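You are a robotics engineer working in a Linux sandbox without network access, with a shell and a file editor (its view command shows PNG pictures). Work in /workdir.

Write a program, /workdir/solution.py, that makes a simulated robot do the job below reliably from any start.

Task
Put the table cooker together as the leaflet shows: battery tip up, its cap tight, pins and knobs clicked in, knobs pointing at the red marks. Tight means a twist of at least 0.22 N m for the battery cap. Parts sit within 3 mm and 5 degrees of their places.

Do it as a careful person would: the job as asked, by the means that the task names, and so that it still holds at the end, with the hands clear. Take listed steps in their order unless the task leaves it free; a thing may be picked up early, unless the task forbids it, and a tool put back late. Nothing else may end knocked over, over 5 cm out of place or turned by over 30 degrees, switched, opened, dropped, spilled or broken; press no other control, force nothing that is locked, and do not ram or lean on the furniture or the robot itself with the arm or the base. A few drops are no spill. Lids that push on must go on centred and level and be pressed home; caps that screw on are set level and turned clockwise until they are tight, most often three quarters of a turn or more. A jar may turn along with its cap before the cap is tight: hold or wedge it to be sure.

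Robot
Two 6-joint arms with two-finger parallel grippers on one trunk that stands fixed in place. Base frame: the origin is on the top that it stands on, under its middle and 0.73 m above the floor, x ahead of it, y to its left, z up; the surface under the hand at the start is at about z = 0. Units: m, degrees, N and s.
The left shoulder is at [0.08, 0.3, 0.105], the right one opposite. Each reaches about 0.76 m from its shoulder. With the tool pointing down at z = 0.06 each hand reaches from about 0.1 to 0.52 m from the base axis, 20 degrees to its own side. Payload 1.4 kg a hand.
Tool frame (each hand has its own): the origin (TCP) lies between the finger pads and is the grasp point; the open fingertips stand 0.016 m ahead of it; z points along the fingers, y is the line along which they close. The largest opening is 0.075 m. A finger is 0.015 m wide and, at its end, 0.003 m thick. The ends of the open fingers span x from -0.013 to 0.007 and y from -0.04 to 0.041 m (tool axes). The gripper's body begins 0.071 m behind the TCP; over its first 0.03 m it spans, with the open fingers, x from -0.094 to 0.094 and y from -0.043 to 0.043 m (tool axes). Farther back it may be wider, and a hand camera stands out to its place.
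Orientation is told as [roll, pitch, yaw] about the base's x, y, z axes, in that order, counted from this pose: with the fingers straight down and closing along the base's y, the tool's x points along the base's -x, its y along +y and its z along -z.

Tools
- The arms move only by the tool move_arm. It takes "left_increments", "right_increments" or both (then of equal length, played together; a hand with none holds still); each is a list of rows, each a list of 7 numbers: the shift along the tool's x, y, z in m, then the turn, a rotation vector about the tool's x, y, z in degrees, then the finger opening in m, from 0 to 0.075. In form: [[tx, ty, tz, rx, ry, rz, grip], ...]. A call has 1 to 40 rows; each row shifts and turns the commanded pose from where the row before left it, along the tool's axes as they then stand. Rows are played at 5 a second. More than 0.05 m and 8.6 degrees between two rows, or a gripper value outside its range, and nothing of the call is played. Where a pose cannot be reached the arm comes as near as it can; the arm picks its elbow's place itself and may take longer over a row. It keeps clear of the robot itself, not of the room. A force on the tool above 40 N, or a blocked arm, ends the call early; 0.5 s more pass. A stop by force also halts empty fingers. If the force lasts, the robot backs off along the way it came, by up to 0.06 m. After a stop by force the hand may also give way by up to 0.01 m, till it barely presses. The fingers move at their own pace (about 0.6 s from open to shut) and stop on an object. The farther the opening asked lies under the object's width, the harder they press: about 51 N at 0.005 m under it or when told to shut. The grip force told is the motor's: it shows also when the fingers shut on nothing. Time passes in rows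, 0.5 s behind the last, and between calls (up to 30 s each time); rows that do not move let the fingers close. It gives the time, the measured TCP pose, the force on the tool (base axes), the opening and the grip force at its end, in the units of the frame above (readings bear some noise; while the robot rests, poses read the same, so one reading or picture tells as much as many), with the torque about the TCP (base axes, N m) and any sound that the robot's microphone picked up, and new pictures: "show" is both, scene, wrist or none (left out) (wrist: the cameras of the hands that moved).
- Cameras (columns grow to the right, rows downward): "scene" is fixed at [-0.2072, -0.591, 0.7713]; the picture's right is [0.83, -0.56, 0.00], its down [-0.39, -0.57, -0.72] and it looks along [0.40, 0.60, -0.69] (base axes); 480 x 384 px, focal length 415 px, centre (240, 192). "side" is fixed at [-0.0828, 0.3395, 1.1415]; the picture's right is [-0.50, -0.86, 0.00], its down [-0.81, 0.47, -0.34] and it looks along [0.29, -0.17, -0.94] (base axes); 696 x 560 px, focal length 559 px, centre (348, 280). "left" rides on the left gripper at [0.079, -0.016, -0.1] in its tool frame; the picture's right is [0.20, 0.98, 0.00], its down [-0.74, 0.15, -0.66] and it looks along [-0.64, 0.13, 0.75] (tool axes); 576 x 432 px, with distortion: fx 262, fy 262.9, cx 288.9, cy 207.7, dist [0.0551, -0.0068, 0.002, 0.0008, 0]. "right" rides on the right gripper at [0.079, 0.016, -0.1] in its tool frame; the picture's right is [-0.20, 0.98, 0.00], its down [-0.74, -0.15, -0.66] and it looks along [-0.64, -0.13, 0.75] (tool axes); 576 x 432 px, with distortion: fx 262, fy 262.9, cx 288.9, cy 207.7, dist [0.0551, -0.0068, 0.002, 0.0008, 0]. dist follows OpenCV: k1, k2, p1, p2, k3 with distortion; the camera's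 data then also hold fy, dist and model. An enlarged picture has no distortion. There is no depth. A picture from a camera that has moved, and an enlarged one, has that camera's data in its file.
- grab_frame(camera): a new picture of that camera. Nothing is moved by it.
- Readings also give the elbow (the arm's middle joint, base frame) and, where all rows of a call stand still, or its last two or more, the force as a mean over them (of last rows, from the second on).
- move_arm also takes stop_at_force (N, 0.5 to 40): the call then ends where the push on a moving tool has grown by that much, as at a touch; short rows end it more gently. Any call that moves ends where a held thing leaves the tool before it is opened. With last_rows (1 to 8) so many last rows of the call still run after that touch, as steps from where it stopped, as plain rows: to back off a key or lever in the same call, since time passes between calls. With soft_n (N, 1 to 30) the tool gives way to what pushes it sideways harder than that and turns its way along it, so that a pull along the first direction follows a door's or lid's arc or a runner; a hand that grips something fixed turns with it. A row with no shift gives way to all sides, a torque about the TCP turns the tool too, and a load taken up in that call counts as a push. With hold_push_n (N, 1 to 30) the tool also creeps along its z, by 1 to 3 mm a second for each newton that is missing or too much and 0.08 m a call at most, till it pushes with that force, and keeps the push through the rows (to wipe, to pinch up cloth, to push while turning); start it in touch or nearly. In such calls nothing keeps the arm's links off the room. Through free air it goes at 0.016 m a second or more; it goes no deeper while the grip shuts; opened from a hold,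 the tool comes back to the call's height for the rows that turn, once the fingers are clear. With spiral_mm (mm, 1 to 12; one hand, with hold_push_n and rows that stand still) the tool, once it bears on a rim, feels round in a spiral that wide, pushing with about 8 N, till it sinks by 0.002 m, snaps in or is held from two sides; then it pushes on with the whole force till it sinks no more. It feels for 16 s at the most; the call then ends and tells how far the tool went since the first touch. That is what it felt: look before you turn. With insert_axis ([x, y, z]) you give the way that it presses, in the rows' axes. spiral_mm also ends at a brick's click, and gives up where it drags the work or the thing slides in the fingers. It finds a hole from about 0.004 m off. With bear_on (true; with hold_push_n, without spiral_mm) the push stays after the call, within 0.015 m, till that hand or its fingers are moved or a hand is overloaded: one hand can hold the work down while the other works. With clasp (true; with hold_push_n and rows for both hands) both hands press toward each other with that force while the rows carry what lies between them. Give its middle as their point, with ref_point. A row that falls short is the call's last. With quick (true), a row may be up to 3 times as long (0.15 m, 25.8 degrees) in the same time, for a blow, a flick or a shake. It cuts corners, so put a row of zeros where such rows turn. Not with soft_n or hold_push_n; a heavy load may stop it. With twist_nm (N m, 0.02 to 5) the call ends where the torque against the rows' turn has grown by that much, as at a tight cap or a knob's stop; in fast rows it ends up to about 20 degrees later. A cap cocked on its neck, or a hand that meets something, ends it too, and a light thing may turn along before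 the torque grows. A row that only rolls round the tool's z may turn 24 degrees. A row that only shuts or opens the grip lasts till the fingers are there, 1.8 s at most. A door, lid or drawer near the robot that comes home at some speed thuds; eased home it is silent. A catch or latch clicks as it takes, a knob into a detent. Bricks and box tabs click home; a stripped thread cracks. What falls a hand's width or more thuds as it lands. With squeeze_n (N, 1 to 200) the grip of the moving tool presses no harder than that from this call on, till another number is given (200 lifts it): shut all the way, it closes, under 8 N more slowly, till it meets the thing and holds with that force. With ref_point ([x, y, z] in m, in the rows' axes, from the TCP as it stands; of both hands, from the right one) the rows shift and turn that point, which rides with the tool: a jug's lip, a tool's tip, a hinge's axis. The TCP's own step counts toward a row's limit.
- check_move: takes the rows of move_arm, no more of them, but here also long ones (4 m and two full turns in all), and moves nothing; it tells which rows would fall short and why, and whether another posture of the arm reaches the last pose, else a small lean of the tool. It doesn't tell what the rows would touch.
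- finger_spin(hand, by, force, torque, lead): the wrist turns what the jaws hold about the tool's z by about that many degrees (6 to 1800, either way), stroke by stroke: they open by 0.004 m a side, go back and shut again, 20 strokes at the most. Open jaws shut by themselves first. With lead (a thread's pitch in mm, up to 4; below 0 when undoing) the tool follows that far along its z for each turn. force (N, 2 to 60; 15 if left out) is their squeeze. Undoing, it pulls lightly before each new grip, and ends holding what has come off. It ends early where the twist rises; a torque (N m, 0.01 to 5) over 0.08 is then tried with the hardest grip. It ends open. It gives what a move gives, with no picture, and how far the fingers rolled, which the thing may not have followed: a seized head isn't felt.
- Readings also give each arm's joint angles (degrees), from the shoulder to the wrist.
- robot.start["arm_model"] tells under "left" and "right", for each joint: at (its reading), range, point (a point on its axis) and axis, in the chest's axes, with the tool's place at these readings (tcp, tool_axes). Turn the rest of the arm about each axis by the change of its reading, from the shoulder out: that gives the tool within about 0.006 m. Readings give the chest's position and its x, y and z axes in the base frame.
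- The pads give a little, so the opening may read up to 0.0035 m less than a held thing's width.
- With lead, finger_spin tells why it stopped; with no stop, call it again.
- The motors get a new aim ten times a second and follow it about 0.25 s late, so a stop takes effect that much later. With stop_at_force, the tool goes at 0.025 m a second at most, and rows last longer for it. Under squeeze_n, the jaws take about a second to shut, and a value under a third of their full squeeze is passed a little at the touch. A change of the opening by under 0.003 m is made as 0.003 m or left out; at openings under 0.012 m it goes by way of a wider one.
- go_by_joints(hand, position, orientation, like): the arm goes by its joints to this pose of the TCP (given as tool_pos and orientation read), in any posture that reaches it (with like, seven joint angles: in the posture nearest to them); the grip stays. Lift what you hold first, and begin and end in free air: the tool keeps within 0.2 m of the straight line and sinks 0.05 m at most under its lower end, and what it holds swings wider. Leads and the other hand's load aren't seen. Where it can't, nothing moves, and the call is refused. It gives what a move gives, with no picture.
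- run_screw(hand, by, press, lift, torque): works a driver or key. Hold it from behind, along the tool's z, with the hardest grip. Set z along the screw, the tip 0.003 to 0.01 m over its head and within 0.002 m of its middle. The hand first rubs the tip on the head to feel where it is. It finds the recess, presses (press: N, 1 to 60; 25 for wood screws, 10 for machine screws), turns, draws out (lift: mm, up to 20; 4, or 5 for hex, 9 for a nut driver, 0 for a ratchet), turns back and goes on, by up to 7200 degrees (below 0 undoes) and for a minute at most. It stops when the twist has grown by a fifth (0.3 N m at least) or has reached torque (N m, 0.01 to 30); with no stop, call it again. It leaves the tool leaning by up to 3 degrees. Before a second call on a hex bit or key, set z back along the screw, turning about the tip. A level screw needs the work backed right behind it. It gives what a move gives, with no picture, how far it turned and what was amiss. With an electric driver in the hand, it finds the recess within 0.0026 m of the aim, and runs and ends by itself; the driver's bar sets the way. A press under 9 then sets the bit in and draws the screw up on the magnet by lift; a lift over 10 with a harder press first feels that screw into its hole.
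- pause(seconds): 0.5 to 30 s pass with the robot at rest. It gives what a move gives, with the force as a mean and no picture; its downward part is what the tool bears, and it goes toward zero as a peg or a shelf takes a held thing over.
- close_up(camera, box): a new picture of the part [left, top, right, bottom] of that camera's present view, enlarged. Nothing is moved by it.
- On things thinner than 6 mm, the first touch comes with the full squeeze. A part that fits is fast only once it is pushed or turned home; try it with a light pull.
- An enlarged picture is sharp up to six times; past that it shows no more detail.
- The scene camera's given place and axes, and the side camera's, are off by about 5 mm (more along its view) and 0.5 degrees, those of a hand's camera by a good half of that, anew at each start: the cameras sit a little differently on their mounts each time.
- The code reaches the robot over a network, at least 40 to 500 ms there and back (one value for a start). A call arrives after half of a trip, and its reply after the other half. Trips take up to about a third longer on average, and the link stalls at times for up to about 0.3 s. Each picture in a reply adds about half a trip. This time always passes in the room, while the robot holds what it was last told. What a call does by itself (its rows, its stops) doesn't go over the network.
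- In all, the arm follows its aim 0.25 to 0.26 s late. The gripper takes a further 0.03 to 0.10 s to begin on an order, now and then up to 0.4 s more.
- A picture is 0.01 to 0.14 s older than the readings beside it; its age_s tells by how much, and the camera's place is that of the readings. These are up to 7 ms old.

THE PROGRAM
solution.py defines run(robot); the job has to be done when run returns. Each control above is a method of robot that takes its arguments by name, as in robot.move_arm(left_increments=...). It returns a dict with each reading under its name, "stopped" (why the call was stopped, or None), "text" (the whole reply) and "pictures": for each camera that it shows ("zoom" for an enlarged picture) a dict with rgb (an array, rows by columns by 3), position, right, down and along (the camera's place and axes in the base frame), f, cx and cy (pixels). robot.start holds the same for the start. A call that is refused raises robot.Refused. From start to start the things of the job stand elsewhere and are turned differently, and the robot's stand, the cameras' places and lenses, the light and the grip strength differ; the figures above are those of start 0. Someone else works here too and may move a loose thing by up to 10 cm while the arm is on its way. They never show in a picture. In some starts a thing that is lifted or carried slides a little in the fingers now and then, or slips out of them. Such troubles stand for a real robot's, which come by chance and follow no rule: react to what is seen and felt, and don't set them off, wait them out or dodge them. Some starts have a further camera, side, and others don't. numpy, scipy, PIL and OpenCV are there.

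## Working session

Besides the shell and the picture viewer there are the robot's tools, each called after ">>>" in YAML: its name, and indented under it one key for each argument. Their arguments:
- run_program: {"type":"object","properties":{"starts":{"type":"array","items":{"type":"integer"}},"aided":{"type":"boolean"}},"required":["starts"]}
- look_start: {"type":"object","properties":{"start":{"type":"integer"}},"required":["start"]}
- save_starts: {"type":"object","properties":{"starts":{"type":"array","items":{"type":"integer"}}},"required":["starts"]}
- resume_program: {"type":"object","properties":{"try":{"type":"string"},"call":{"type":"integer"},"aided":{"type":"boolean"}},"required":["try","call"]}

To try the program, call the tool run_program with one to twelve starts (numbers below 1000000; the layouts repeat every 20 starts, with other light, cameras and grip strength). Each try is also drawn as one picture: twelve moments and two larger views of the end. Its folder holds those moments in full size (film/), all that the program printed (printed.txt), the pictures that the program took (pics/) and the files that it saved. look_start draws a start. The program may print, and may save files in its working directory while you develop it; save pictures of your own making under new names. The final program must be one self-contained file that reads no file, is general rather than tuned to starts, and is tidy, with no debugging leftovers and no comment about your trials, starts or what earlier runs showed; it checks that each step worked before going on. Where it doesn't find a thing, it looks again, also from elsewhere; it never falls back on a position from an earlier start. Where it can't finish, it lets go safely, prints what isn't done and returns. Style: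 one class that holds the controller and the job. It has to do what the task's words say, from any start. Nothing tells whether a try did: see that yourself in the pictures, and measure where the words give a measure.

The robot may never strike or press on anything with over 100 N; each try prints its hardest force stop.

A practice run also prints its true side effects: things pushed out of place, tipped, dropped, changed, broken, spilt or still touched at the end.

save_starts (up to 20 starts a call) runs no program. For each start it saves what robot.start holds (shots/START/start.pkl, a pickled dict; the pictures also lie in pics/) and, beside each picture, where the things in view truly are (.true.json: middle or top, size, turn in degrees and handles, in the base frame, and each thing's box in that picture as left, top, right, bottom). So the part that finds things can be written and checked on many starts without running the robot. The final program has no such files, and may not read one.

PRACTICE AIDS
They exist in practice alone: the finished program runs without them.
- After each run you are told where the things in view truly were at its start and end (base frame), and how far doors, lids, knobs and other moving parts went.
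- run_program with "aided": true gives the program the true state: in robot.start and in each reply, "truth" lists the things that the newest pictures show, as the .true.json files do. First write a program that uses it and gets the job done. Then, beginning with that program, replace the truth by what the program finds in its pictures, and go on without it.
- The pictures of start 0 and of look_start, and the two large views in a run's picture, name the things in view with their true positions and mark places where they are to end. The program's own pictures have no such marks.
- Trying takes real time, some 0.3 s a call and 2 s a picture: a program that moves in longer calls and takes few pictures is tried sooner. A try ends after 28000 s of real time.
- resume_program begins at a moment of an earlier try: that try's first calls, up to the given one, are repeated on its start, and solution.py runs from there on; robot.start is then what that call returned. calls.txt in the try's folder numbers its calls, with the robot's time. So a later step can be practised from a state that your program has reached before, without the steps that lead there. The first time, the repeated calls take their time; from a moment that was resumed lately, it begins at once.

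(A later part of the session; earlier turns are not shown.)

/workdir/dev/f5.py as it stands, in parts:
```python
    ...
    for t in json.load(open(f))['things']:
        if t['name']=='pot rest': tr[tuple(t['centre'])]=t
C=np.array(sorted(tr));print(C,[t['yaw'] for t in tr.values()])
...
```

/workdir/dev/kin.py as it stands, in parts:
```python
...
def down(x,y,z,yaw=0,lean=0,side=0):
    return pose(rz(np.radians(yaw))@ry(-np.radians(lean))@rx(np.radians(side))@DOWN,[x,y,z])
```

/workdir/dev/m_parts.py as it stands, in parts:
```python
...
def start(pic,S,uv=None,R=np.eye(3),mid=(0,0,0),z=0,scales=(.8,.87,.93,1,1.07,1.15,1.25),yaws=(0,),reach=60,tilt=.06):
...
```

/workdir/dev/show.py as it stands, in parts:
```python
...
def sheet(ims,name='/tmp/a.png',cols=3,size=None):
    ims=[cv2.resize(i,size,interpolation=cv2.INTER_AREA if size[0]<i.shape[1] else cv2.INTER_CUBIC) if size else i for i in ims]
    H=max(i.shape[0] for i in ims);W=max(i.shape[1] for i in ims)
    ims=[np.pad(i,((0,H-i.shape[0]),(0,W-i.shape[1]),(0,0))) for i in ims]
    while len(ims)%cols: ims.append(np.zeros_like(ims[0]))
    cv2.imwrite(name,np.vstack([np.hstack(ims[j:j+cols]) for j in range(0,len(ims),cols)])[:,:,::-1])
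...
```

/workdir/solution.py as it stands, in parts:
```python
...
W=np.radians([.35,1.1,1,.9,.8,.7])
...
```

View /tmp/a.png

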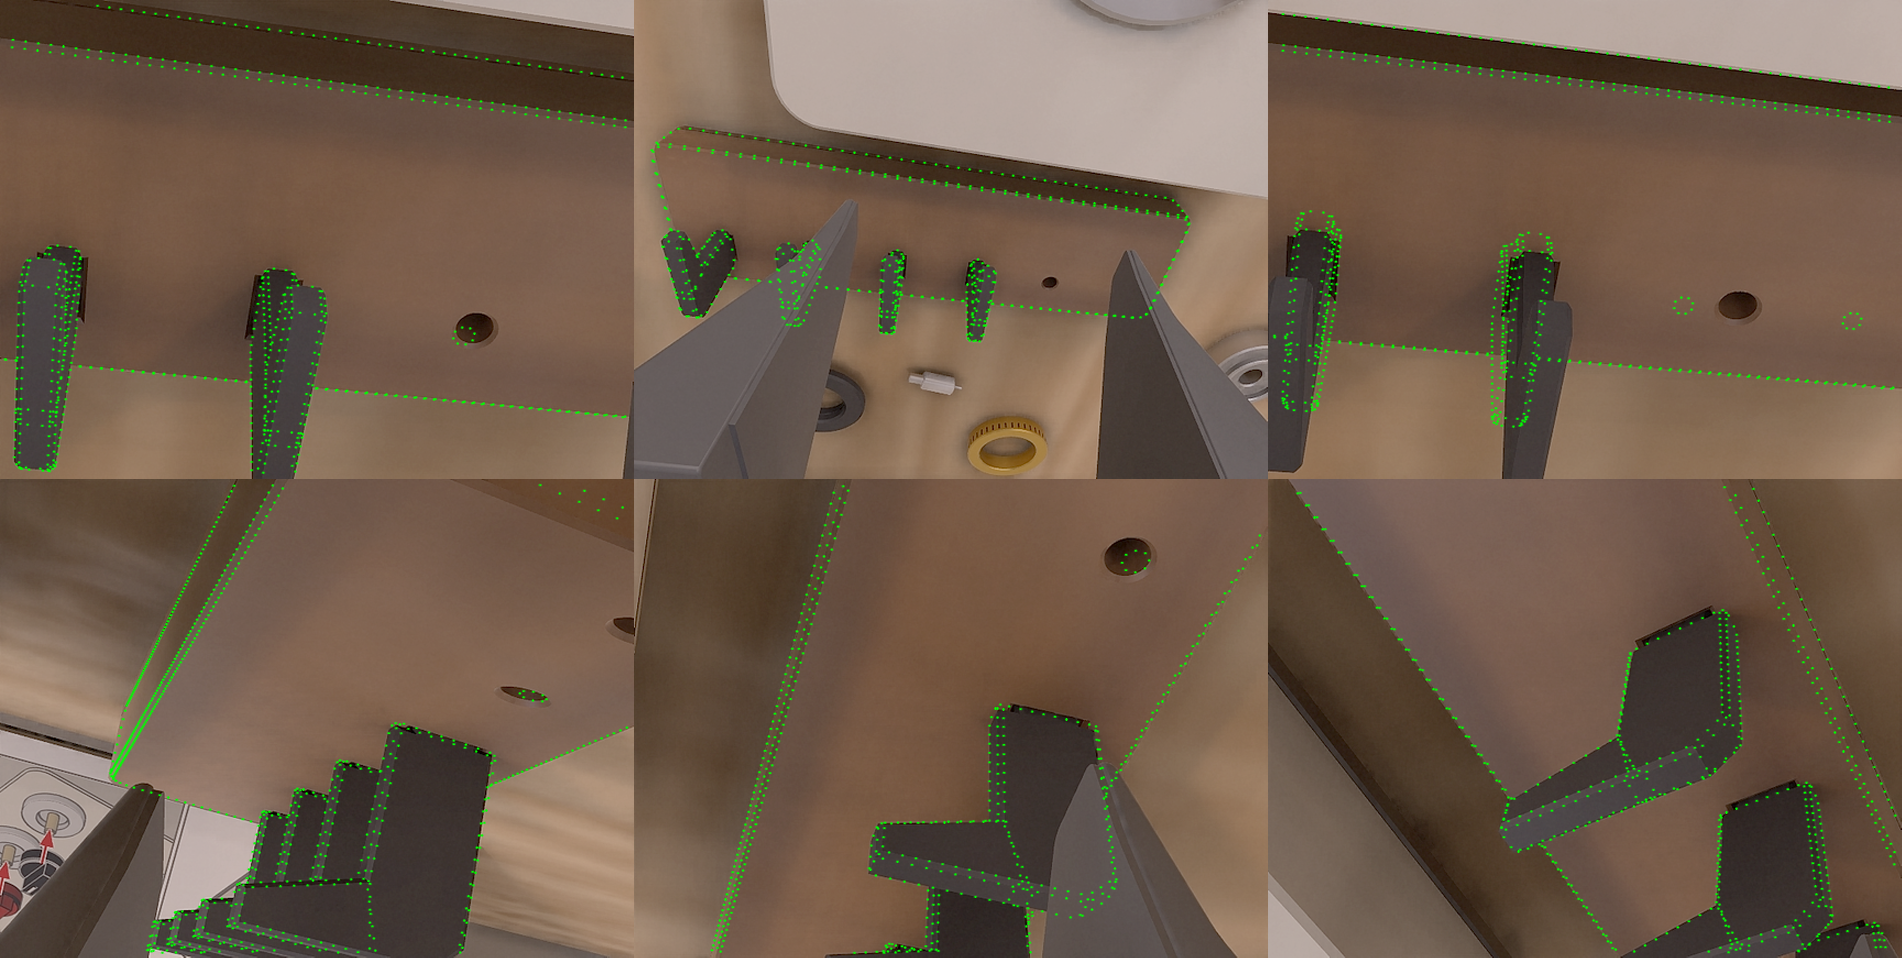

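View /tmp/b.png

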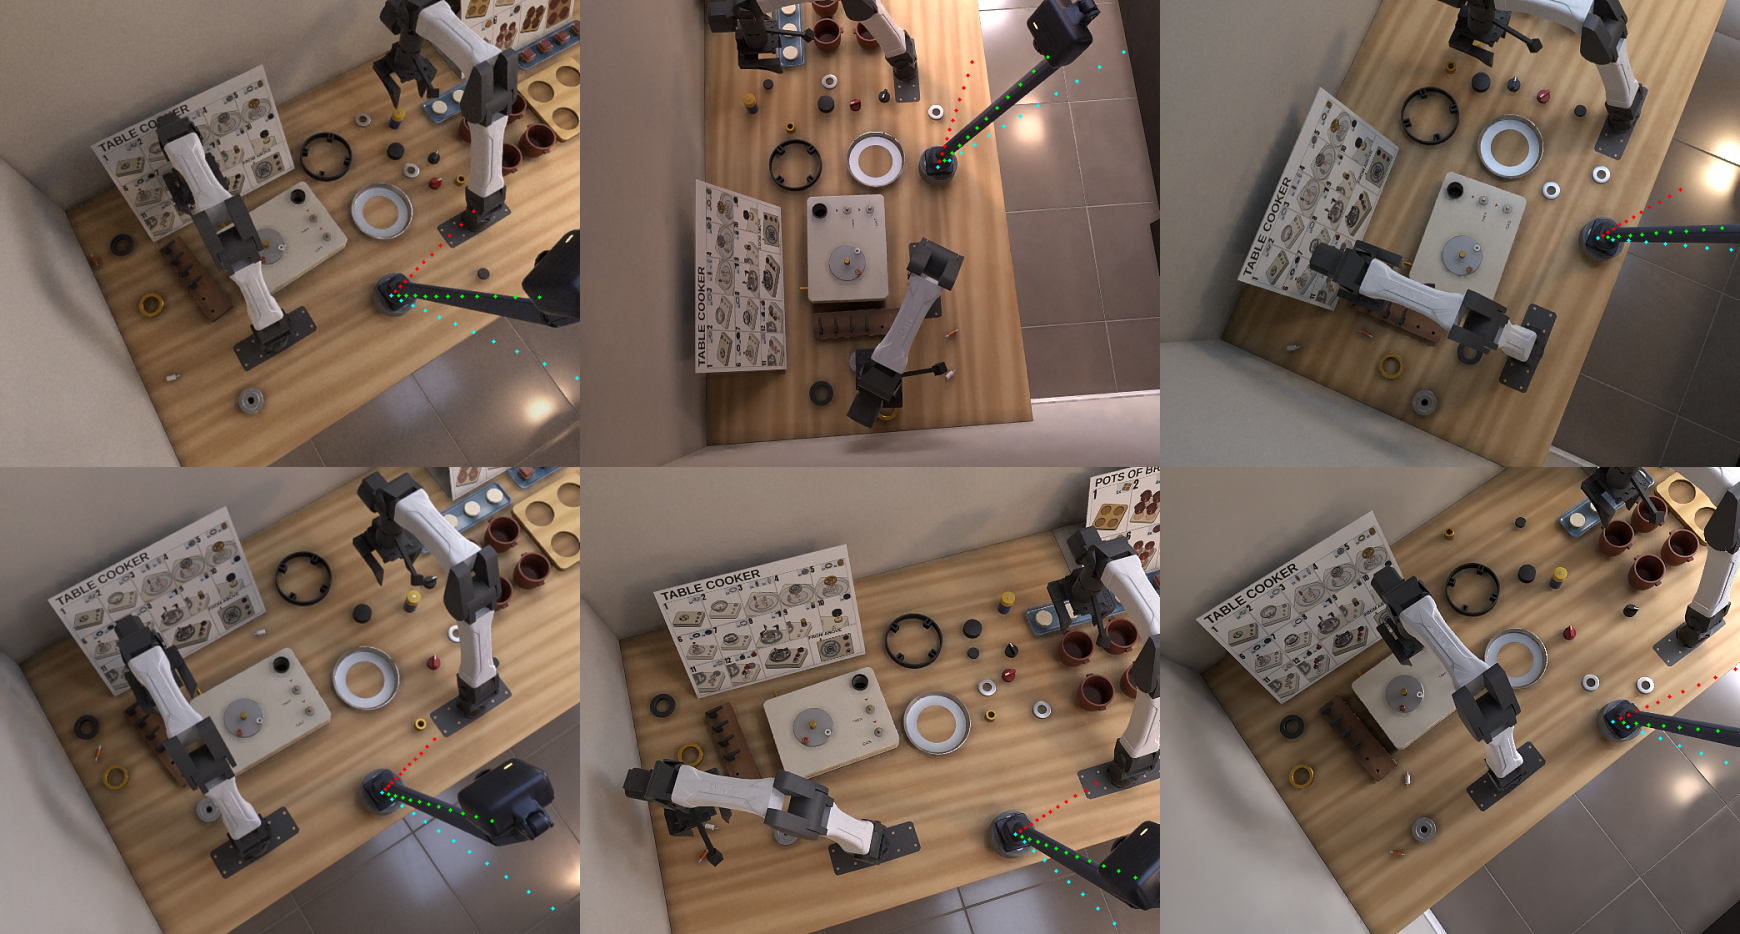

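```bash
cd /workdir
mkdir -p dev/src; cd dev/src
cat > 1_base.py <<'E'
"""Put the table cooker together as its leaflet shows.

The hand cameras find the things by colour and measure them by fitting their
edges. Views of the cooker calibrate both arms. Each part is then fetched with
a planned grasp, lined up over its seat, eased in and checked in a picture.
Lengths are in metres and angles in radians; shapes are drawn in millimetres.
"""
from itertools import product
from types import SimpleNamespace as Record

import cv2
import numpy as np
from scipy.optimize import least_squares
from scipy.sparse.csgraph import dijkstra
from scipy.spatial import ConvexHull, cKDTree
from scipy.spatial.transform import Rotation

MM, DEG = 1e-3, np.pi / 180
X, Y, Z = np.eye(3)
norm, inv = np.linalg.norm, np.linalg.inv


# ---------------------------------------------------------------- poses

def pose(R=np.eye(3), p=(0, 0, 0)):
    p = np.asarray(p, float)
    T = np.zeros(np.broadcast_shapes(R.shape[:-2], p.shape[:-1]) + (4, 4))
    T[..., :3, :3], T[..., :3, 3], T[..., 3, 3] = R, p, 1
    return T


def shift(x=0, y=0, z=0):
    return pose(p=np.stack(np.broadcast_arrays(x, y, z), -1))


def turn(axis, angle):
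    """Rotation about the x, y or z axis (0, 1, 2), as a pose."""
    T = pose(p=np.zeros(np.shape(angle) + (3,)))
    i, j = (axis + 1) % 3, (axis + 2) % 3
    T[..., i, i] = T[..., j, j] = np.cos(angle)
    T[..., j, i], T[..., i, j] = np.sin(angle), -np.sin(angle)
    return T


def apply(T, points):
    return np.asarray(points) @ np.swapaxes(T[..., :3, :3], -1, -2) + (
        T[:3, 3] if T.ndim == 2 else T[..., None, :3, 3])


def nudge(T, step):
    """T moved by a shift and a rotation vector in its own axes."""
    return T @ pose(Rotation.from_rotvec(step[..., 3:]).as_matrix(), step[..., :3])


def offset(A, B):
    """The nudge that takes A to B."""
    D = inv(A) @ B
    return np.concatenate([D[..., :3, 3], Rotation.from_matrix(D[..., :3, :3]).as_rotvec()], -1)


def swing(a, b):
    """The shortest rotation that takes direction a to direction b."""
    axis = np.cross(a, b)
    angle = np.arctan2(norm(axis), a @ b)
    return pose(Rotation.from_rotvec(axis / (norm(axis) + 1e-12) * angle).as_matrix())


def yaw_of(T):
    return np.arctan2(T[1, 0], T[0, 0])


def upright(T, z=0):
    return shift(T[0, 3], T[1, 3], z) @ turn(2, yaw_of(T))


def carry_over(T):
    """Matrix that expresses a small nudge of a frame in the frame T inside it."""
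    R, p = T[:3, :3], T[:3, 3]
    return np.block([[R.T, R.T @ np.cross(np.eye(3), p).T], [np.zeros((3, 3)), R.T]])


def spread(shifts, turns, frame=np.eye(4)):
    """Covariance of a pose that is uncertain by so many mm and degrees in the given frame."""
    sigma = np.r_[np.ones(3) * shifts * MM, np.ones(3) * turns * DEG]
    A = carry_over(inv(frame)) * sigma
    return A @ A.T


# ---------------------------------------------------------------- the arms

SHOULDER = {'left': np.array([.06, .3, .105]), 'right': np.array([.06, -.3, .105])}
UPPER_ARM, FOREARM, WRIST_LINK, ELBOW_BEND = .264, .2522, .074, 13.76 * DEG
WRIST_IN_TOOL = np.array([-.044, 0, -.1663])
DOWN = turn(1, np.pi)
JOINT_MIN = np.radians([-148, -88, 2, -88, -88, -118])
JOINT_MAX = np.radians([148, 118, 175, 88, 88, 118])
STIFFNESS = np.array([80, 80, 80, 10, 10, 10.])
OPEN = .075


def links(side, q):
    """Frames of the turret, upper arm, forearm, wrist and tool."""
    q0, q1, q2, q3, q4, q5 = np.moveaxis(q, -1, 0)
    turret = pose(p=SHOULDER[side]) @ turn(2, q0)
    upper = turret @ shift(.02) @ turn(1, q1 - np.pi / 2)
    fore = upper @ shift(UPPER_ARM) @ turn(1, q2 - ELBOW_BEND)
    wrist = fore @ shift(FOREARM) @ turn(1, q3 + ELBOW_BEND - np.pi / 2) @ shift(z=-WRIST_LINK)
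    tool = wrist @ turn(0, -q4) @ turn(2, -q5) @ DOWN @ pose(p=-WRIST_IN_TOOL)
    return turret, upper, fore, wrist, tool


def forward(side, q):
    return links(side, q)[-1]


def inverse(side, T):
    """Joint angles for tool poses, and how far they stay inside their limits."""
    wrist = T[..., :3, 3] + T[..., :3, :3] @ WRIST_IN_TOOL - SHOULDER[side]
    q0 = np.arctan2(wrist[..., 1], wrist[..., 0])
    M = turn(2, -q0) @ T @ DOWN
    pitch = np.arctan2(M[..., 0, 2], M[..., 2, 2])
    q4 = np.arcsin(np.clip(M[..., 1, 2], -1, 1))
    q5 = -np.arctan2(M[..., 1, 0], M[..., 1, 1])
    radius = norm(wrist[..., :2], axis=-1)
    r, z = radius - .02 + WRIST_LINK * np.sin(pitch), wrist[..., 2] + WRIST_LINK * np.cos(pitch)
    cosine = (r * r + z * z - UPPER_ARM ** 2 - FOREARM ** 2) / (2 * UPPER_ARM * FOREARM)
    bend = np.arccos(np.clip(cosine, -1, 1))
    q1 = np.pi / 2 - np.arctan2(z, r) - np.arctan2(FOREARM * np.sin(bend),
                                                   UPPER_ARM + FOREARM * np.cos(bend))
    q2 = bend + ELBOW_BEND
    q = np.stack([q0, q1, q2, pitch + np.pi - q1 - q2, q4, q5], -1)
    room = np.minimum(q - JOINT_MIN, JOINT_MAX - q).min(-1)
    return q, np.minimum.reduce([room, bend - .3, 10 * (radius - .06)])


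def jacobian(side, q):
    """Shift and turn of the TCP in base axes for each joint's motion."""
    T = forward(side, q)
    J = offset(T, forward(side, q + 1e-6 * np.eye(6))).T / 1e-6
    return np.kron(np.eye(2), T[:3, :3]) @ J


def dead_band(side, q):
    """How far friction lets each joint trail its command; it grows with the load."""
    turret, upper, fore, wrist, _ = links(side, q)
    shoulder, elbow, hand = [(link - turret)[:3, 3] @ turret[:3, 0] for link in (upper, fore, wrist)]
    at_elbow = 21 * (hand - elbow)
    at_shoulder = at_elbow + 31 * (elbow - shoulder)
    return np.radians([.3, .17 + .13 * abs(at_shoulder), .17 + .13 * abs(at_elbow), .75, .8, .7])


E
cat > 2_solids.py <<'E'
# ---------------------------------------------------------------- solids

def turned(profile, colour, at=(0, 0), smooth=()):
    """Solid of revolution; the smooth corners of its profile show only as an outline."""
    V, at = np.array(profile, float) * MM, np.array([*at, 0]) * MM
    r, z = V[:, 0].max(), V[:, 1]
    return Record(profile=V, at=at, smooth=smooth, colour=colour, planes=None,
                  low=at + [-r, -r, z.min()], high=at + [r, r, z.max()])


def tube(inner, outer, bottom, top, chamfer=0, inner_chamfer=0, foot_chamfer=0):
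    corners = [(inner, bottom), (outer - foot_chamfer, bottom), (outer, bottom + foot_chamfer),
               (outer, top - chamfer), (outer - chamfer, top), (inner + inner_chamfer, top),
               (inner, top - inner_chamfer)]
    return list(dict.fromkeys(corners))


def block(points, colour=None, creases=True):
    """Convex solid; each edge is held as its two ends and the normals of its two faces."""
    P = np.array(points, float) * MM
    hull = ConvexHull(P)
    normals = hull.equations[:, :3]
    edges = [[P[face[k - 1]], P[face[k - 2]], normals[i], normals[j]]
             for i, face in enumerate(hull.simplices) for k, j in enumerate(hull.neighbors[i])
             if j > i and normals[i] @ normals[j] < .9999]
    edges = np.array(edges)
    return Record(profile=None, planes=np.unique(hull.equations.round(7), axis=0), edges=edges,
                  sharp=creases & ((edges[:, 2] * edges[:, 3]).sum(1) < .9), colour=colour,
                  low=P.min(0), high=P.max(0))


def joined(first, second):
    """Two blocks that share a face, without the seam between them."""
    ends = [cKDTree(s.edges[:, :2].reshape(-1, 3)) for s in (second, first)]
    for s, other in zip((first, second), ends):
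        keep = other.query(s.edges[:, :2])[0].max(1) > 1e-6
        s.edges, s.sharp = s.edges[keep], s.sharp[keep]
    return [first, second]


def patch(corners, z, colour=None):
    """A flat mark on a level face."""
    s = block([(x, y, z + d) for x, y in corners for d in (-.02, .02)], colour)
    keep = s.edges[:, :2, 2].min(1) > z * MM
    s.edges, s.sharp = s.edges[keep], s.sharp[keep]
    return s


def box(xs, ys, zs, chamfer=0):
    sides = np.array([xs, ys, zs], float)
    inset = sides + [chamfer, -chamfer]
    return [p for k in range(3) for p in product(*np.where(np.arange(3)[:, None] == k, sides, inset))]


def slab(xs, ys, zs, radius, bevel):
    """Corners of a box with rounded upright edges and a bevelled top."""
    centres = [(xs[1] - radius, ys[1] - radius), (xs[0] + radius, ys[1] - radius),
               (xs[0] + radius, ys[0] + radius), (xs[1] - radius, ys[0] + radius)]
    levels = [(radius, zs[0]), (radius, zs[1] - bevel), (radius - bevel, zs[1])]
    return [(x + r * np.cos(a), y + r * np.sin(a), z) for k, (x, y) in enumerate(centres)
            for a in np.linspace(k, k + 1, 5) * np.pi / 2 for r, z in levels]


def plate(polygon, half_thickness, chamfer):
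    """For each corner of a polygon in x and z, the four corners of a chamfered plate."""
    P = np.array(polygon, float)
    D = np.roll(P, -1, 0) - P
    N = D[:, ::-1] * [-1, 1] / norm(D, axis=1)[:, None]
    M = np.roll(N, 1, 0)
    inset = P + chamfer * (N + M) / (1 + (N * M).sum(1))[:, None]
    return np.array([[(x, s * y, z) for (x, z), y in ((p, half_thickness - chamfer), (q, half_thickness))
                      for s in (1, -1)] for p, q in zip(P, inset)])


def bounds(solids):
    return np.min([s.low for s in solids], 0), np.max([s.high for s in solids], 0)


def box_distance(low, high, points):
    return norm(np.maximum(np.maximum(low - points, points - high), 0), axis=-1)


def distance(solids, points):
    """Signed distance of points from the solids; a lower bound where they are far off."""
    best = np.full(len(points), np.inf)
    for s in solids:
        d = box_distance(s.low, s.high, points)
        near = d < .07
        if s.profile is None:
            outside = (points[near] @ s.planes[:, :3].T + s.planes[:, 3]).max(1)
            d[near] = np.where(outside > 0, np.maximum(outside, d[near]), outside)
        else:
            local = points[near] - s.at
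            P = np.c_[norm(local[:, :2], axis=1), local[:, 2]][:, None] - s.profile
            D = np.roll(s.profile, -1, 0) - s.profile
            t = np.clip((P * D).sum(2) / (D * D).sum(1), 0, 1)
            crossed = ((P[..., 1] >= 0) != (P[..., 1] >= D[:, 1])) & (
                (P[..., 0] * D[:, 1] - P[..., 1] * D[:, 0]) * D[:, 1] < 0)
            d[near] = norm(P - t[..., None] * D, axis=2).min(1) * (1 - 2 * (crossed.sum(1) % 2))
        best = np.minimum(best, d)
    return best


@np.errstate(all='ignore')
def cast(solids, origins, rays, near=0.):
    """Where in (near, 1) the rays origin + t * ray first hit, and which solid (-1: none)."""
    origins, near = np.broadcast_to(origins, rays.shape), np.broadcast_to(near, len(rays))
    best, which = np.ones(len(rays)), np.full(len(rays), -1)
    for k, s in enumerate(solids):
        a, b = (s.low - 1e-6 - origins) / rays, (s.high + 1e-6 - origins) / rays
        i = np.flatnonzero(np.maximum(np.minimum(a, b).max(1), near)
                           < np.minimum(np.maximum(a, b).min(1), best))
        if not len(i):
            continue
        if s.profile is None:
            slope = rays[i] @ s.planes[:, :3].T
            t = -(origins[i] @ s.planes[:, :3].T + s.planes[:, 3]) / slope
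            enter = np.maximum(np.where(slope < 0, t, -np.inf).max(1), near[i])
            t = np.where(enter < np.where(slope >= 0, t, np.inf).min(1) - 1e-5, enter, np.inf)
        else:
            t = profile_hits(s.profile, origins[i] - s.at, rays[i])
            t = np.where(t > near[i, None], t, np.inf).min(1)
        i, t = i[t < best[i]], t[t < best[i]]
        best[i], which[i] = t, k
    return best, which


def profile_hits(V, origins, rays):
    """Where rays meet each flat or conical face of a turned solid (inf: nowhere)."""
    D = np.roll(V, -1, 0) - V
    flat = abs(D[:, 1]) < 1e-7
    A, B, C = [(u[:, :2] * v[:, :2]).sum(1)[:, None]
               for u, v in ((rays, rays), (origins, rays), (origins, origins))]
    z, dz = origins[:, 2:], rays[:, 2:]
    t = (V[flat, 1] - z) / dz
    along = (np.sqrt(A * t * t + 2 * B * t + C) - V[flat, 0]) / D[flat, 0]
    hits = [np.where((along >= 0) & (along <= 1), t, np.inf)]
    V, D = V[~flat], D[~flat]
    r, dr = V[:, 0] + D[:, 0] / D[:, 1] * (z - V[:, 1]), D[:, 0] / D[:, 1] * dz
    a, b, c = A - dr * dr, B - r * dr, C - r * r
    root = np.sqrt(b * b - a * c)
    for t in ((-b - root) / a, (-b + root) / a):
        along = (z + t * dz - V[:, 1]) / D[:, 1]
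        hits.append(np.where((along >= 0) & (along <= 1) & (root > 1e-7), t, np.inf))
    return np.hstack(hits)


def in_sight(scenery, points, eye):
    """Which points no (solids, pose) of the scenery hides from the eye."""
    free = np.ones(len(points), bool)
    for solids, T in scenery:
        P = apply(inv(T), points[free])
        rays = apply(inv(T), eye) - P
        free[free] = cast(solids, P, rays, .25 * MM / norm(rays, axis=1))[1] < 0
    return free


def outline(solids, eye, step):
    """Points, tangents and edge numbers along the edges that face the eye."""
    pieces = []

    def add_line(a, b):
        count = int(norm(b - a) / step + .5)
        t = (np.arange(count)[:, None] + .5) / max(count, 1)
        pieces.append((a + t * (b - a), np.tile((b - a) / norm(b - a), (count, 1))))

    for s in solids:
        if s.profile is None:
            front, back = [((eye - s.edges[:, 0]) * s.edges[:, j]).sum(1) > 0 for j in (2, 3)]
            for a, b, _, _ in s.edges[(front ^ back) | (front & s.sharp)]:
                add_line(a, b)
            continue
        c, D = eye - s.at, np.roll(s.profile, -1, 0) - s.profile
        N = D[:, ::-1] * [1, -1]
        for i, (r, z) in enumerate(s.profile):
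            if r > 0:
                angles = np.linspace(0, 2 * np.pi, max(int(2 * np.pi * r / step), 12), endpoint=False)
                U = np.c_[np.cos(angles), np.sin(angles), 0 * angles]
                front, back = [n[0] * (U @ c - r) + n[1] * (c[2] - z) > 0 for n in (N[i - 1], N[i])]
                U = U[front ^ back if i in s.smooth else front | back]
                pieces.append((s.at + U * r + z * Z, np.cross(Z, U)))
            if abs(D[i, 1]) > 1.2 * MM and 2 * r + D[i, 0] > 0:
                grazing = (r - N[i, 1] * (c[2] - z) / N[i, 0]) / (norm(c[:2]) + 1e-9)
                for sign in (1, -1) if abs(grazing) < 1 else ():
                    a = np.arctan2(c[1], c[0]) + sign * np.arccos(grazing)
                    B = np.array([[np.cos(a), np.sin(a), 0], Z])
                    add_line(s.at + s.profile[i] @ B, s.at + (s.profile[i] + D[i]) @ B)
    points, tangents = map(np.vstack, zip(*pieces))
    return points, tangents, np.repeat(np.arange(len(pieces)), [len(p) for p, _ in pieces])


E
cat > 3_shapes.py <<'E'
# ---------------------------------------------------------------- the things

TOP = 56
COPPER_SOCKET, WHITE_SOCKET = (-26, 26), (-26, -26)
NECK, TIMER, GAS = (66.1, -137), (-4, -137), (-62, -137)


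def cooker_shape():
    """Origin on the table under the burner, x toward the gas inlet."""
    solids = [block(slab((-100, 100), (-177, 93), (8, TOP), 14, 1.5), 'light'),
              turned(tube(0, 46, TOP, TOP + 5, 1.55), 'light'),
              turned(tube(0, 6.9, TOP + 5, TOP + 30.8, 1.2), 'brass'),
              turned(tube(17.1, 19.45, TOP, TOP + 9.2, .45), 'dark', NECK)]
    for at, colour in ((COPPER_SOCKET, 'copper'), (WHITE_SOCKET, 'light')):
        solids.append(turned(tube(3.05, 6.95, TOP + 5, TOP + 15, .8, .85), colour, at))
    for x, y in (TIMER, GAS):
        solids += [turned(tube(0, 11, TOP, TOP + 4, 1), 'light', (x, y)),
                   turned(tube(0, 3.9, TOP + 4, TOP + 21.9, .8), 'brass', (x, y)),
                   patch([(x + 23.1, y), (x + 29.1, y - 4.8), (x + 29.1, y + 4.8)], TOP, 'red')]
    return solids


def guard_shape():
    solids = [turned(tube(66.4, 70.5, 0, 22), 'dark')]
    for T in turn(2, np.arange(4) * np.pi / 2):
        slot = apply(T, box((53.6, 64.2), (-3.3, 3.3), (0, 0)))
        solids += [block(apply(T, box((50, 66.9), (-7.5, 7.5), (0, 22))), 'dark'),
                   patch(slot[:, :2], 22, 'dark')]
    return solids


def rest_shape():
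    """Origin under the tenon, x along the arm."""
    corners = plate([(-7.7, 15.2), (10.7, 15.2), (10.5, 42.5), (30.2, 48.9), (30.2, 56), (-4.4, 56),
                     (-9.4, 51)], 3, .8)
    leg, arm = [block(np.vstack(corners[i]), 'dark') for i in ([0, 1, 2, 5, 6], [2, 3, 4, 5])]
    return joined(leg, arm) + [block(box((-5, 5), (-3, 3), (0, 15.3)), 'dark')]


def knob_shape(colour):
    """x along the white stripe."""
    return [turned(tube(0, 15, 0, 11, .85), colour), turned(tube(0, 14.25, 11, 12.85, .5, 0, .5), colour),
            block(box((-13.9, 13.9), (-4.2, 4.2), (10.85, 25), 1.35), colour),
            patch(list(product((2.7, 12.8), (-1.33, 1.33))), 25, 'light')]


def pin_shape(colour, tip, length):
    return [turned([(0, 0), (2.2, 0), (3, .8), (3, 9), (0, 9)], None),
            turned(tube(0, 5.5, 9, 29, .8, 0, .8), colour), turned(tube(0, tip, 29, length), None)]


SHAPES = {
    'cooker': cooker_shape(),
    'rack': [block(slab((-154.7, 79.2), (-47.3, 16.5), (0, 18.7), 5.5, .85), 'brown')],
    'drip pan': [turned([(47.15, 0), (73.1, 0), (73.1, 9.6), (79.5, 18), (78.2, 18), (72.4, 9.6),
                         (72.4, 1.3), (47.15, 1.3)], 'light')],
    'copper pin': pin_shape('copper', 2.5, 37),
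    'white pin': pin_shape('light', .9, 35),
    'burner head': [turned([(7.45, 0), (27, 0), (28, 1), (28, 15), (27, 16), (20, 16), (20, 19.3),
                            (19.3, 20), (17.7, 20), (17, 19.3), (17, 16), (8.45, 16), (7.45, 15)], 'light')],
    'flame ring': [turned(tube(20.2, 28.6, 0, 12, .8, .8, .8), 'brass')],
    'crown': [turned(tube(7.45, 13, 0, 22, .8, .8, .8), 'brass')],
    'ring cover': [turned(tube(15.5, 29.5, 6, 12, 1.6, 1), 'dark'), turned(tube(17, 19.5, 0, 6), 'dark')],
    'crown cover': [turned(tube(0, 14.5, 7, 14, 1.5), 'dark'), turned(tube(0, 6.75, 0, 7), 'dark')],
    'wind guard': guard_shape(),
    'pot rest': rest_shape(),
    'battery': [turned(tube(0, 16.5, 0, 42), 'blue'), turned(tube(0, 16.5, 42, 59, .5), 'brass'),
                turned(tube(0, 4.5, 59, 61), None)],
    'cap': [turned(tube(0, 22.5, 0, 17.6, .9), 'dark')],
    'collar': [turned(tube(11.55, 22, 0, 8, 1.8), 'light', smooth=(2, 3))],
    'black knob': knob_shape('dark'),
    'red knob': knob_shape('red'),
}
RACK_SLOTS = shift((np.arange(4) - 1.5) * 38 * MM, 0, 4 * MM) @ turn(2, -np.pi / 2)

# A finger's section at three heights: z, back x, front x, inner face (back, front), thickness.
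FINGER = np.array([(16, -7, 5.6, 0, 0, 2.54), (-10.85, -28.3, 6, .4, -.3, 7.1),
                   (-55.5, -72.2, 5.7, 3.9, 2.5, 25.9)])
PALM = block(box((-95, 8), (-45, 45), (-100, -62)))


def finger_shapes(opening):
    """The two fingers in the tool frame."""
    levels = np.array([[(front, b, z), (front, thick, z), (back, a, z), (back, thick * (1 if z > 0 else .8), z)]
                       for z, back, front, a, b, thick in FINGER]) + Y * opening / 2 / MM
    return [s for sign in (1, -1) for s in joined(
        *[block(np.vstack(levels[k:k + 2]) * [1, sign, 1], creases=False) for k in (0, 1)])]


def beads(start, end, radius):
    """A row of balls (x, y, z, radius), given in mm."""
    count = int(norm(np.subtract(end, start)) / max(.8 * radius, 3)) + 2
    return np.c_[np.linspace(start, end, count), np.full(count, radius)] * MM


def finger_balls():
    rows = []
    for z in (14.8, 12, 9, 5.5, 2, -2, -7, -13, -20, -28, -37, -47, -57):
        _, back, front, _, inner, outer = [np.interp(-z, -FINGER[:, 0], column) for column in FINGER.T]
        r = (outer - inner) / 2
        rows.append(beads((back + r, inner + r, z), (front - r, inner + r, z), r))
    return np.vstack(rows)


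FINGER_BALLS = finger_balls()
LINK_BALLS = [beads((0, 0, -70), (15, 0, 5), 48),
              beads((30, 0, 0), (264, 0, 0), 44),
              np.vstack([beads((0, 0, 0), (40, 0, 50), 42), beads((70, 0, 42), (252, 0, 0), 38)]),
              np.vstack([beads((0, 0, 50), (0, 0, 0), 38), beads((40, 0, 0), (78, 0, 0), 38)]),
              np.vstack([beads((-44, 0, -170), (-44, 0, -115), 36), beads((-10, 0, -150), (75, 0, -125), 16),
                         beads((86, -14, -108), (86, 14, -108), 22)]
                        + [beads((-80, y, -82), (-8, y, -82), 23) for y in (-27, 0, 27)])]


def hand_balls(opening):
    finger = FINGER_BALLS + [0, opening / 2, 0, 0]
    return np.vstack([finger, finger * [1, -1, 1, 1], LINK_BALLS[-1]])


def skin(solids, step=5 * MM):
    """Balls of no size along the edges of a shape."""
    points = np.vstack([outline(solids, eye, step)[0] for eye in (Z + .01 * X, .01 * X - Z)])
    points = points[np.unique((points / step).round(), axis=0, return_index=True)[1]]
    return np.c_[points, np.zeros(len(points))]


def place_balls(T, balls):
    centres = apply(T, balls[:, :3])
    return np.concatenate([centres, np.broadcast_to(balls[:, 3:], centres.shape[:-1] + (1,))], -1)


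E
cat > 4_vision.py <<'E'
# ---------------------------------------------------------------- pictures

def told_pose(picture):
    u, _, v = np.linalg.svd(np.c_[picture['right'], picture['down'], picture['along']])
    return pose(u @ v, picture['position'])


def make_view(picture, T):
    """A picture with its lens and the camera's pose T."""
    tones = np.log(picture['rgb'].astype(np.float32) + 20)
    return Record(rgb=picture['rgb'], tones=tones, T=T, size=np.array(tones.shape[1::-1]),
                  f=np.array([picture['f'], picture.get('fy') or picture['f']]),
                  centre=np.array([picture['cx'], picture['cy']]), dist=picture.get('dist'), blurred={})


def project(view, points):
    """Pixels of points in the camera's frame."""
    depth = np.maximum(points[..., 2], .4 * norm(points[..., :2], axis=-1) + 1e-6)
    x, y = points[..., 0] / depth, points[..., 1] / depth
    if view.dist is not None:
        k1, k2, p1, p2, k3 = view.dist
        r = x * x + y * y
        gain = 1 + np.minimum(r, 3) * (k1 + np.minimum(r, 3) * (k2 + np.minimum(r, 3) * k3))
        x, y = x * gain + 2 * p1 * x * y + p2 * (r + 2 * x * x), y * gain + p1 * (r + 2 * y * y) + 2 * p2 * x * y
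    return view.centre + view.f * np.stack([x, y], -1)


def unproject(view, pixels):
    """Rays through pixels, in the camera's frame."""
    rays = np.ones(np.shape(pixels)[:-1] + (3,))
    rays[..., :2] = (pixels - view.centre) / view.f
    for _ in range(6):
        rays[..., :2] += .9 * (pixels - project(view, rays)) / view.f
    return rays


def inside(view, pixels, border=0):
    return ((pixels > border) & (pixels < view.size - border)).all(-1)


def sample(image, pixels):
    grid = np.atleast_3d(pixels).reshape(-1, pixels.shape[-2], 2).astype(np.float32) - .5
    values = cv2.remap(image, grid[..., 0], grid[..., 1], cv2.INTER_LINEAR, borderMode=cv2.BORDER_REPLICATE)
    return values.reshape(pixels.shape[:-1] + image.shape[2:])


def on_level(view, pixels, z):
    """Where the rays through pixels meet the level z."""
    rays = unproject(view, pixels) @ view.T[:3, :3].T
    return view.T[:3, 3] + rays * (z - view.T[2, 3]) / np.minimum(rays[..., 2:], -1e-3)


def smoothed(view, sigma):
    if sigma not in view.blurred:
        view.blurred[sigma] = cv2.GaussianBlur(view.tones, (0, 0), sigma)
    return view.blurred[sigma]


def model_edges(view, solids, T, scenery, spacing, border=4):
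    """Pixels, normals, edge numbers and pose derivatives of the edges that show of solids at T."""
    eye, to_camera = apply(inv(T), view.T[:3, 3]), inv(view.T) @ T
    step = spacing * max(box_distance(*bounds(solids), eye), .08) / view.f[0]
    P, tangents, numbers = outline(solids, eye, step)
    keep = inside(view, project(view, apply(to_camera, P)), border)
    keep[keep] = in_sight([(solids, T), *scenery], apply(T, P[keep]), view.T[:3, 3])
    P, tangents, seen = P[keep], tangents[keep], apply(to_camera, P[keep])
    pixels = project(view, seen)
    G = np.stack([project(view, seen + 1e-5 * axis) - pixels for axis in to_camera[:3, :3].T], -1) / 1e-5
    normals = np.einsum('nij,nj->ni', G, tangents)[:, ::-1] * [-1, 1]
    normals /= norm(normals, axis=1)[:, None] + 1e-9
    g = np.einsum('ni,nij->nj', normals, G)
    return Record(pixels=pixels, normals=normals, numbers=numbers[keep], J=np.c_[g, np.cross(P, g)], points=P)


def picture_edges(view, edges, width):
    """Offsets and strengths of the four likeliest picture edges along each model normal."""
    steps = np.arange(-int(3 * width) - 5, int(3 * width) + 6)
    lines = edges.pixels[:, None] + steps[:, None] * edges.normals[:, None]
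    aside = edges.normals[:, None, ::-1] * [1, -1]
    tones = sum(sample(smoothed(view, .7 if width < 3 else 1.2), lines + a * aside) for a in (-1.5, 0, 1.5))
    slope = norm(tones[:, 2:] - tones[:, :-2], axis=2) / 6
    a, b, c = slope[:, :-2], slope[:, 1:-1], slope[:, 2:]
    peak = (b > a) & (b >= c)
    offsets = steps[2:-2] + np.where(peak, .5 * (a - c) / np.minimum(a - 2 * b + c, -1e-9), 0)
    strengths = peak * b * b / (b * b + .025 ** 2)
    best = np.argsort(-strengths * np.exp(-.12 * (offsets / width) ** 2), 1)[:, :4]
    return np.take_along_axis(offsets, best, 1), np.take_along_axis(strengths, best, 1)


def rival_edges(edges, spacing):
    """Offsets along each normal of other model edges that run alongside."""
    near = cKDTree(edges.pixels).query(edges.pixels, min(16, len(edges.pixels)))[1]
    D, n = edges.pixels[near] - edges.pixels[:, None], edges.normals[:, None]
    alongside = ((edges.numbers[near] != edges.numbers[:, None]) & (abs((edges.normals[near] * n).sum(2)) > .9)
                 & (abs(D[..., 0] * n[..., 1] - D[..., 1] * n[..., 0]) < .6 * spacing))
    offsets = np.where(alongside, (D * n).sum(2), 1e3)
    return np.take_along_axis(offsets, np.argsort(abs(offsets), 1)[:, :3], 1)


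def fit(view, solids, T, prior, doubt, scenery=(), widths=(8, 5, 3, 2, 1.3, 1), spacing=6):
    """Move solids from T onto the picture's edges, given a prior pose and its covariance."""
    weight = inv(doubt)
    for width in widths:
        edges = model_edges(view, solids, T, scenery, spacing)
        if len(edges.pixels) < 12:
            return Record(T=T, score=0, doubt=doubt)
        offsets, strengths = picture_edges(view, edges, width)
        rivals, J, step, pull = rival_edges(edges, spacing), edges.J, np.zeros(6), weight @ offset(prior, T)
        for _ in range(8):
            misses = offsets - (J @ step)[:, None]
            own = np.exp(-.5 * (misses / width) ** 2)
            others = np.exp(-.5 * ((misses[..., None] - rivals[:, None]) / width) ** 2).sum(2)
            votes = strengths * own / (own + others + .3)
            total = votes.sum(1) + 1e-12
            weighted = J.T * np.minimum(total, .8) / (2 * width * width)
            step = np.linalg.solve(weighted @ J + weight, weighted @ ((votes * offsets).sum(1) / total) - pull)
        T = nudge(T, step)
    return Record(T=T, score=(strengths * own).max(1).mean(), doubt=inv(weighted @ J + weight))


def slide(view, solids, T, reach, scenery=(), cell=3, count=1):
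    """The best (score, pose) pairs among sideways shifts of up to reach pixels."""
    edges = model_edges(view, solids, T, scenery, 2 * cell, -reach // 2)
    if len(edges.pixels) < 12:
        return []
    small = cv2.resize(smoothed(view, .6 * cell), None, fx=1 / cell, fy=1 / cell, interpolation=cv2.INTER_AREA)
    gx, gy = cv2.Sobel(small, -1, 1, 0) / 8, cv2.Sobel(small, -1, 0, 1) / 8
    xx, yy, xy = (gx * gx).sum(2), (gy * gy).sum(2), (gx * gy).sum(2)
    r = int(reach / cell) + 1
    fields = [np.pad(g / (xx + yy + .02 ** 2), 2 * r + 2) for g in (xx - yy, 2 * xy, .3 * (xx + yy))]
    scores = np.zeros((2 * r + 1, 2 * r + 1), np.float32)
    for (u, v), (a, b) in zip((edges.pixels / cell).astype(int) + r + 2, edges.normals):
        window = np.s_[v:v + 2 * r + 1, u:u + 2 * r + 1]
        scores += fields[0][window] * (a * a - b * b) + fields[1][window] * (2 * a * b) + fields[2][window]
    peaks = np.argwhere(scores == cv2.dilate(scores, np.ones((5, 5))))
    middle, found = edges.pixels.mean(0), []
    for v, u in sorted(peaks, key=lambda i: -scores[tuple(i)])[:count]:
        rays = unproject(view, np.array([middle, middle + cell * np.array([u - r, v - r])]))
        moved = view.T @ swing(*rays) @ inv(view.T) @ T
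        found.append((scores[v, u] / len(edges.pixels), moved))
    return found


E
cd ..; cat > build.py <<'E'
import glob
open('/workdir/dev/job.py','w').write(''.join(open(f).read() for f in sorted(glob.glob('/workdir/dev/src/*.py'))))
E
python build.py; cat > /tmp/t.py <<'E'
import sys;sys.path.insert(0,'/workdir/dev')
import job as J,kin,numpy as np,time
rng=np.random.default_rng(0);q=rng.uniform(J.JOINT_MIN,J.JOINT_MAX,(2000,6))
T=J.forward('left',q);print(abs(T-kin.fk('left',q)).max());q2,m=J.inverse('left',T);print((abs(q2-q).max(1)[m>0]>1e-6).mean(),(m>0).mean())
A=J.nudge(np.eye(4),rng.normal(size=6));B=J.nudge(np.eye(4),rng.normal(size=6)*.3);d=rng.normal(size=6)*1e-5
print(J.offset(A@B,J.nudge(A,d)@B)-J.carry_over(B)@d)
print(len(J.FINGER_BALLS),[len(b) for b in J.LINK_BALLS],{k:len(J.skin(v)) for k,v in J.SHAPES.items()})
print(J.distance(J.SHAPES['flame ring'],np.array([[0,0,.006],[.024,0,.006],[.03,0,.006],[.024,0,.02]])),J.distance(J.SHAPES['cap'],np.array([[0.01,0,.006]])))
for T in (kin.down(.38,.2,.14,30),kin.down(.22,.22,.15,-70),kin.down(.5,.2,.04)): print(np.degrees(J.dead_band('left',J.inverse('left',T)[0])))
E
python /tmp/t.py; grep WIDTH /workdir/runs/010_start*/printed.txt | head -8
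```

```text
1.0547118733938987e-15
0.06055776892430279 0.6275
[ 7.70765609e-11  7.63145006e-11 -3.89878728e-11 -2.90515360e-17
  2.86297136e-18  7.16971038e-17]
101 [3, 8, 11, 6, 29] {'cooker': 753, 'rack': 220, 'drip pan': 401, 'copper pin': 31, 'white pin': 31, 'burner head': 191, 'flame ring': 135, 'crown': 61, 'ring cover': 182, 'crown cover': 60, 'wind guard': 429, 'pot rest': 89, 'battery': 64, 'cap': 79, 'collar': 70, 'black knob': 79, 'red knob': 79}
[ 0.0202 -0.0038  0.0014  0.008 ] [-0.006]
[0.3        1.24077301 0.85381802 0.75       0.8        0.7       ]
[0.3        0.62189228 0.85434706 0.75       0.8        0.7       ]
[0.3        1.75675371 0.85116326 0.75       0.8        0.7       ]
/workdir/runs/010_start13/printed.txt:left WIDTH [0.17 1.32 1.12 0.72 0.71 0.72] bias [-0.2   0.05 -0.54  0.32 -0.09 -0.12]
/workdir/runs/010_start13/printed.txt:left WIDTH [0.45 0.48 1.01 0.64 0.7  0.76] bias [-0.26 -0.3   0.38 -0.28 -0.2  -0.1 ]
/workdir/runs/010_start13/printed.txt:right WIDTH [0.1  1.15 1.05 0.79 0.82 0.65] bias [-0.08 -0.3   0.26 -0.27 -0.2  -0.03]
/workdir/runs/010_start13/printed.txt:right WIDTH [0.31 0.47 1.15 0.9  0.78 0.74] bias [-0.15 -0.11 -0.25  0.25 -0.28 -0.16]
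/workdir/runs/010_start16/printed.txt:left WIDTH [0.09 1.08 0.76 0.72 0.93 0.59] bias [-0.13 -0.1  -0.15 -0.01 -0.21 -0.1 ]
/workdir/runs/010_start16/printed.txt:left WIDTH [0.28 0.71 1.15 1.03 0.78 0.58] bias [-0.08 -0.19  0.17 -0.23 -0.29  0.01]
/workdir/runs/010_start16/printed.txt:right WIDTH [0.16 1.29 1.08 0.82 0.79 0.73] bias [-0.04 -0.16 -0.19  0.   -0.12  0.08]
/workdir/runs/010_start16/printed.txt:right WIDTH [0.51 0.4  0.99 0.77 0.88 0.84] bias [-0.4  -0.01  0.14 -0.1  -0.25 -0.25]
```

```bash
cd /workdir/dev; cat > /tmp/c.py <<'E'
import sys;sys.path.insert(0,'/workdir/dev')
from job import *;import pickle,json,matplotlib
E
cat > /tmp/c.py <<'E'
import sys;sys.path.insert(0,'/workdir/dev')
from job import *;import pickle,json
from show import sheet
np.set_printoptions(precision=2,suppress=True,linewidth=200)
def lab(t): return np.stack([t.mean(-1),t[...,0]-t[...,1],t[...,2]-t[...,1]],-1)
ims=[];W=[]
for s in range(20):
    r=pickle.load(open(f'../shots/{s}/start.pkl','rb'))
    for c,p in r['pictures'].items():
        t=lab(cv2.GaussianBlur(np.log(p['rgb'].astype(np.float32)+4),(0,0),.7))
        w=(t[...,1]>.12)&(t[...,1]<.5)&(t[...,2]<-.22)&(t[...,2]>-.8)&(t[...,0]>3.8);ref=np.median(t[w],0);W.append((c,*ref,w.mean()))
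        if s in(0,5,7,12,14,19) and c in('left','side'):
            d=t-ref;im=np.full((400,400,3),255,np.uint8);H=np.histogram2d(d[...,2].ravel(),d[...,1].ravel(),400,[[-1,1],[-.7,1.3]])[0]
            col=np.stack([np.histogram2d(d[...,2].ravel(),d[...,1].ravel(),400,[[-1,1],[-.7,1.3]],weights=p['rgb'][...,k].ravel())[0] for k in range(3)],-1)/np.maximum(H,1)[...,None]
            im[H>0]=col[H>0];im[::40]=im[::40]//2+60;im[:,20::40]=im[:,20::40]//2+60;im[200]=0;im[:,140]=0;ims+=[cv2.resize(p['rgb'],(480,400)),im]
for c in('left','right','scene','side'):
    A=np.array([w[1:] for w in W if w[0]==c]);print(c,A.min(0),A.max(0))
sheet(ims[:16],'/tmp/a.png',4)
E
python /tmp/c.py
```

```text
left [ 4.11  0.2  -0.36  0.14] [ 4.76  0.32 -0.26  0.43]
right [ 4.55  0.21 -0.37  0.25] [ 4.96  0.31 -0.27  0.48]
scene [ 4.45  0.19 -0.39  0.2 ] [ 4.85  0.34 -0.26  0.35]
side [ 4.28  0.13 -0.34  0.04] [ 4.86  0.3  -0.25  0.37]
```

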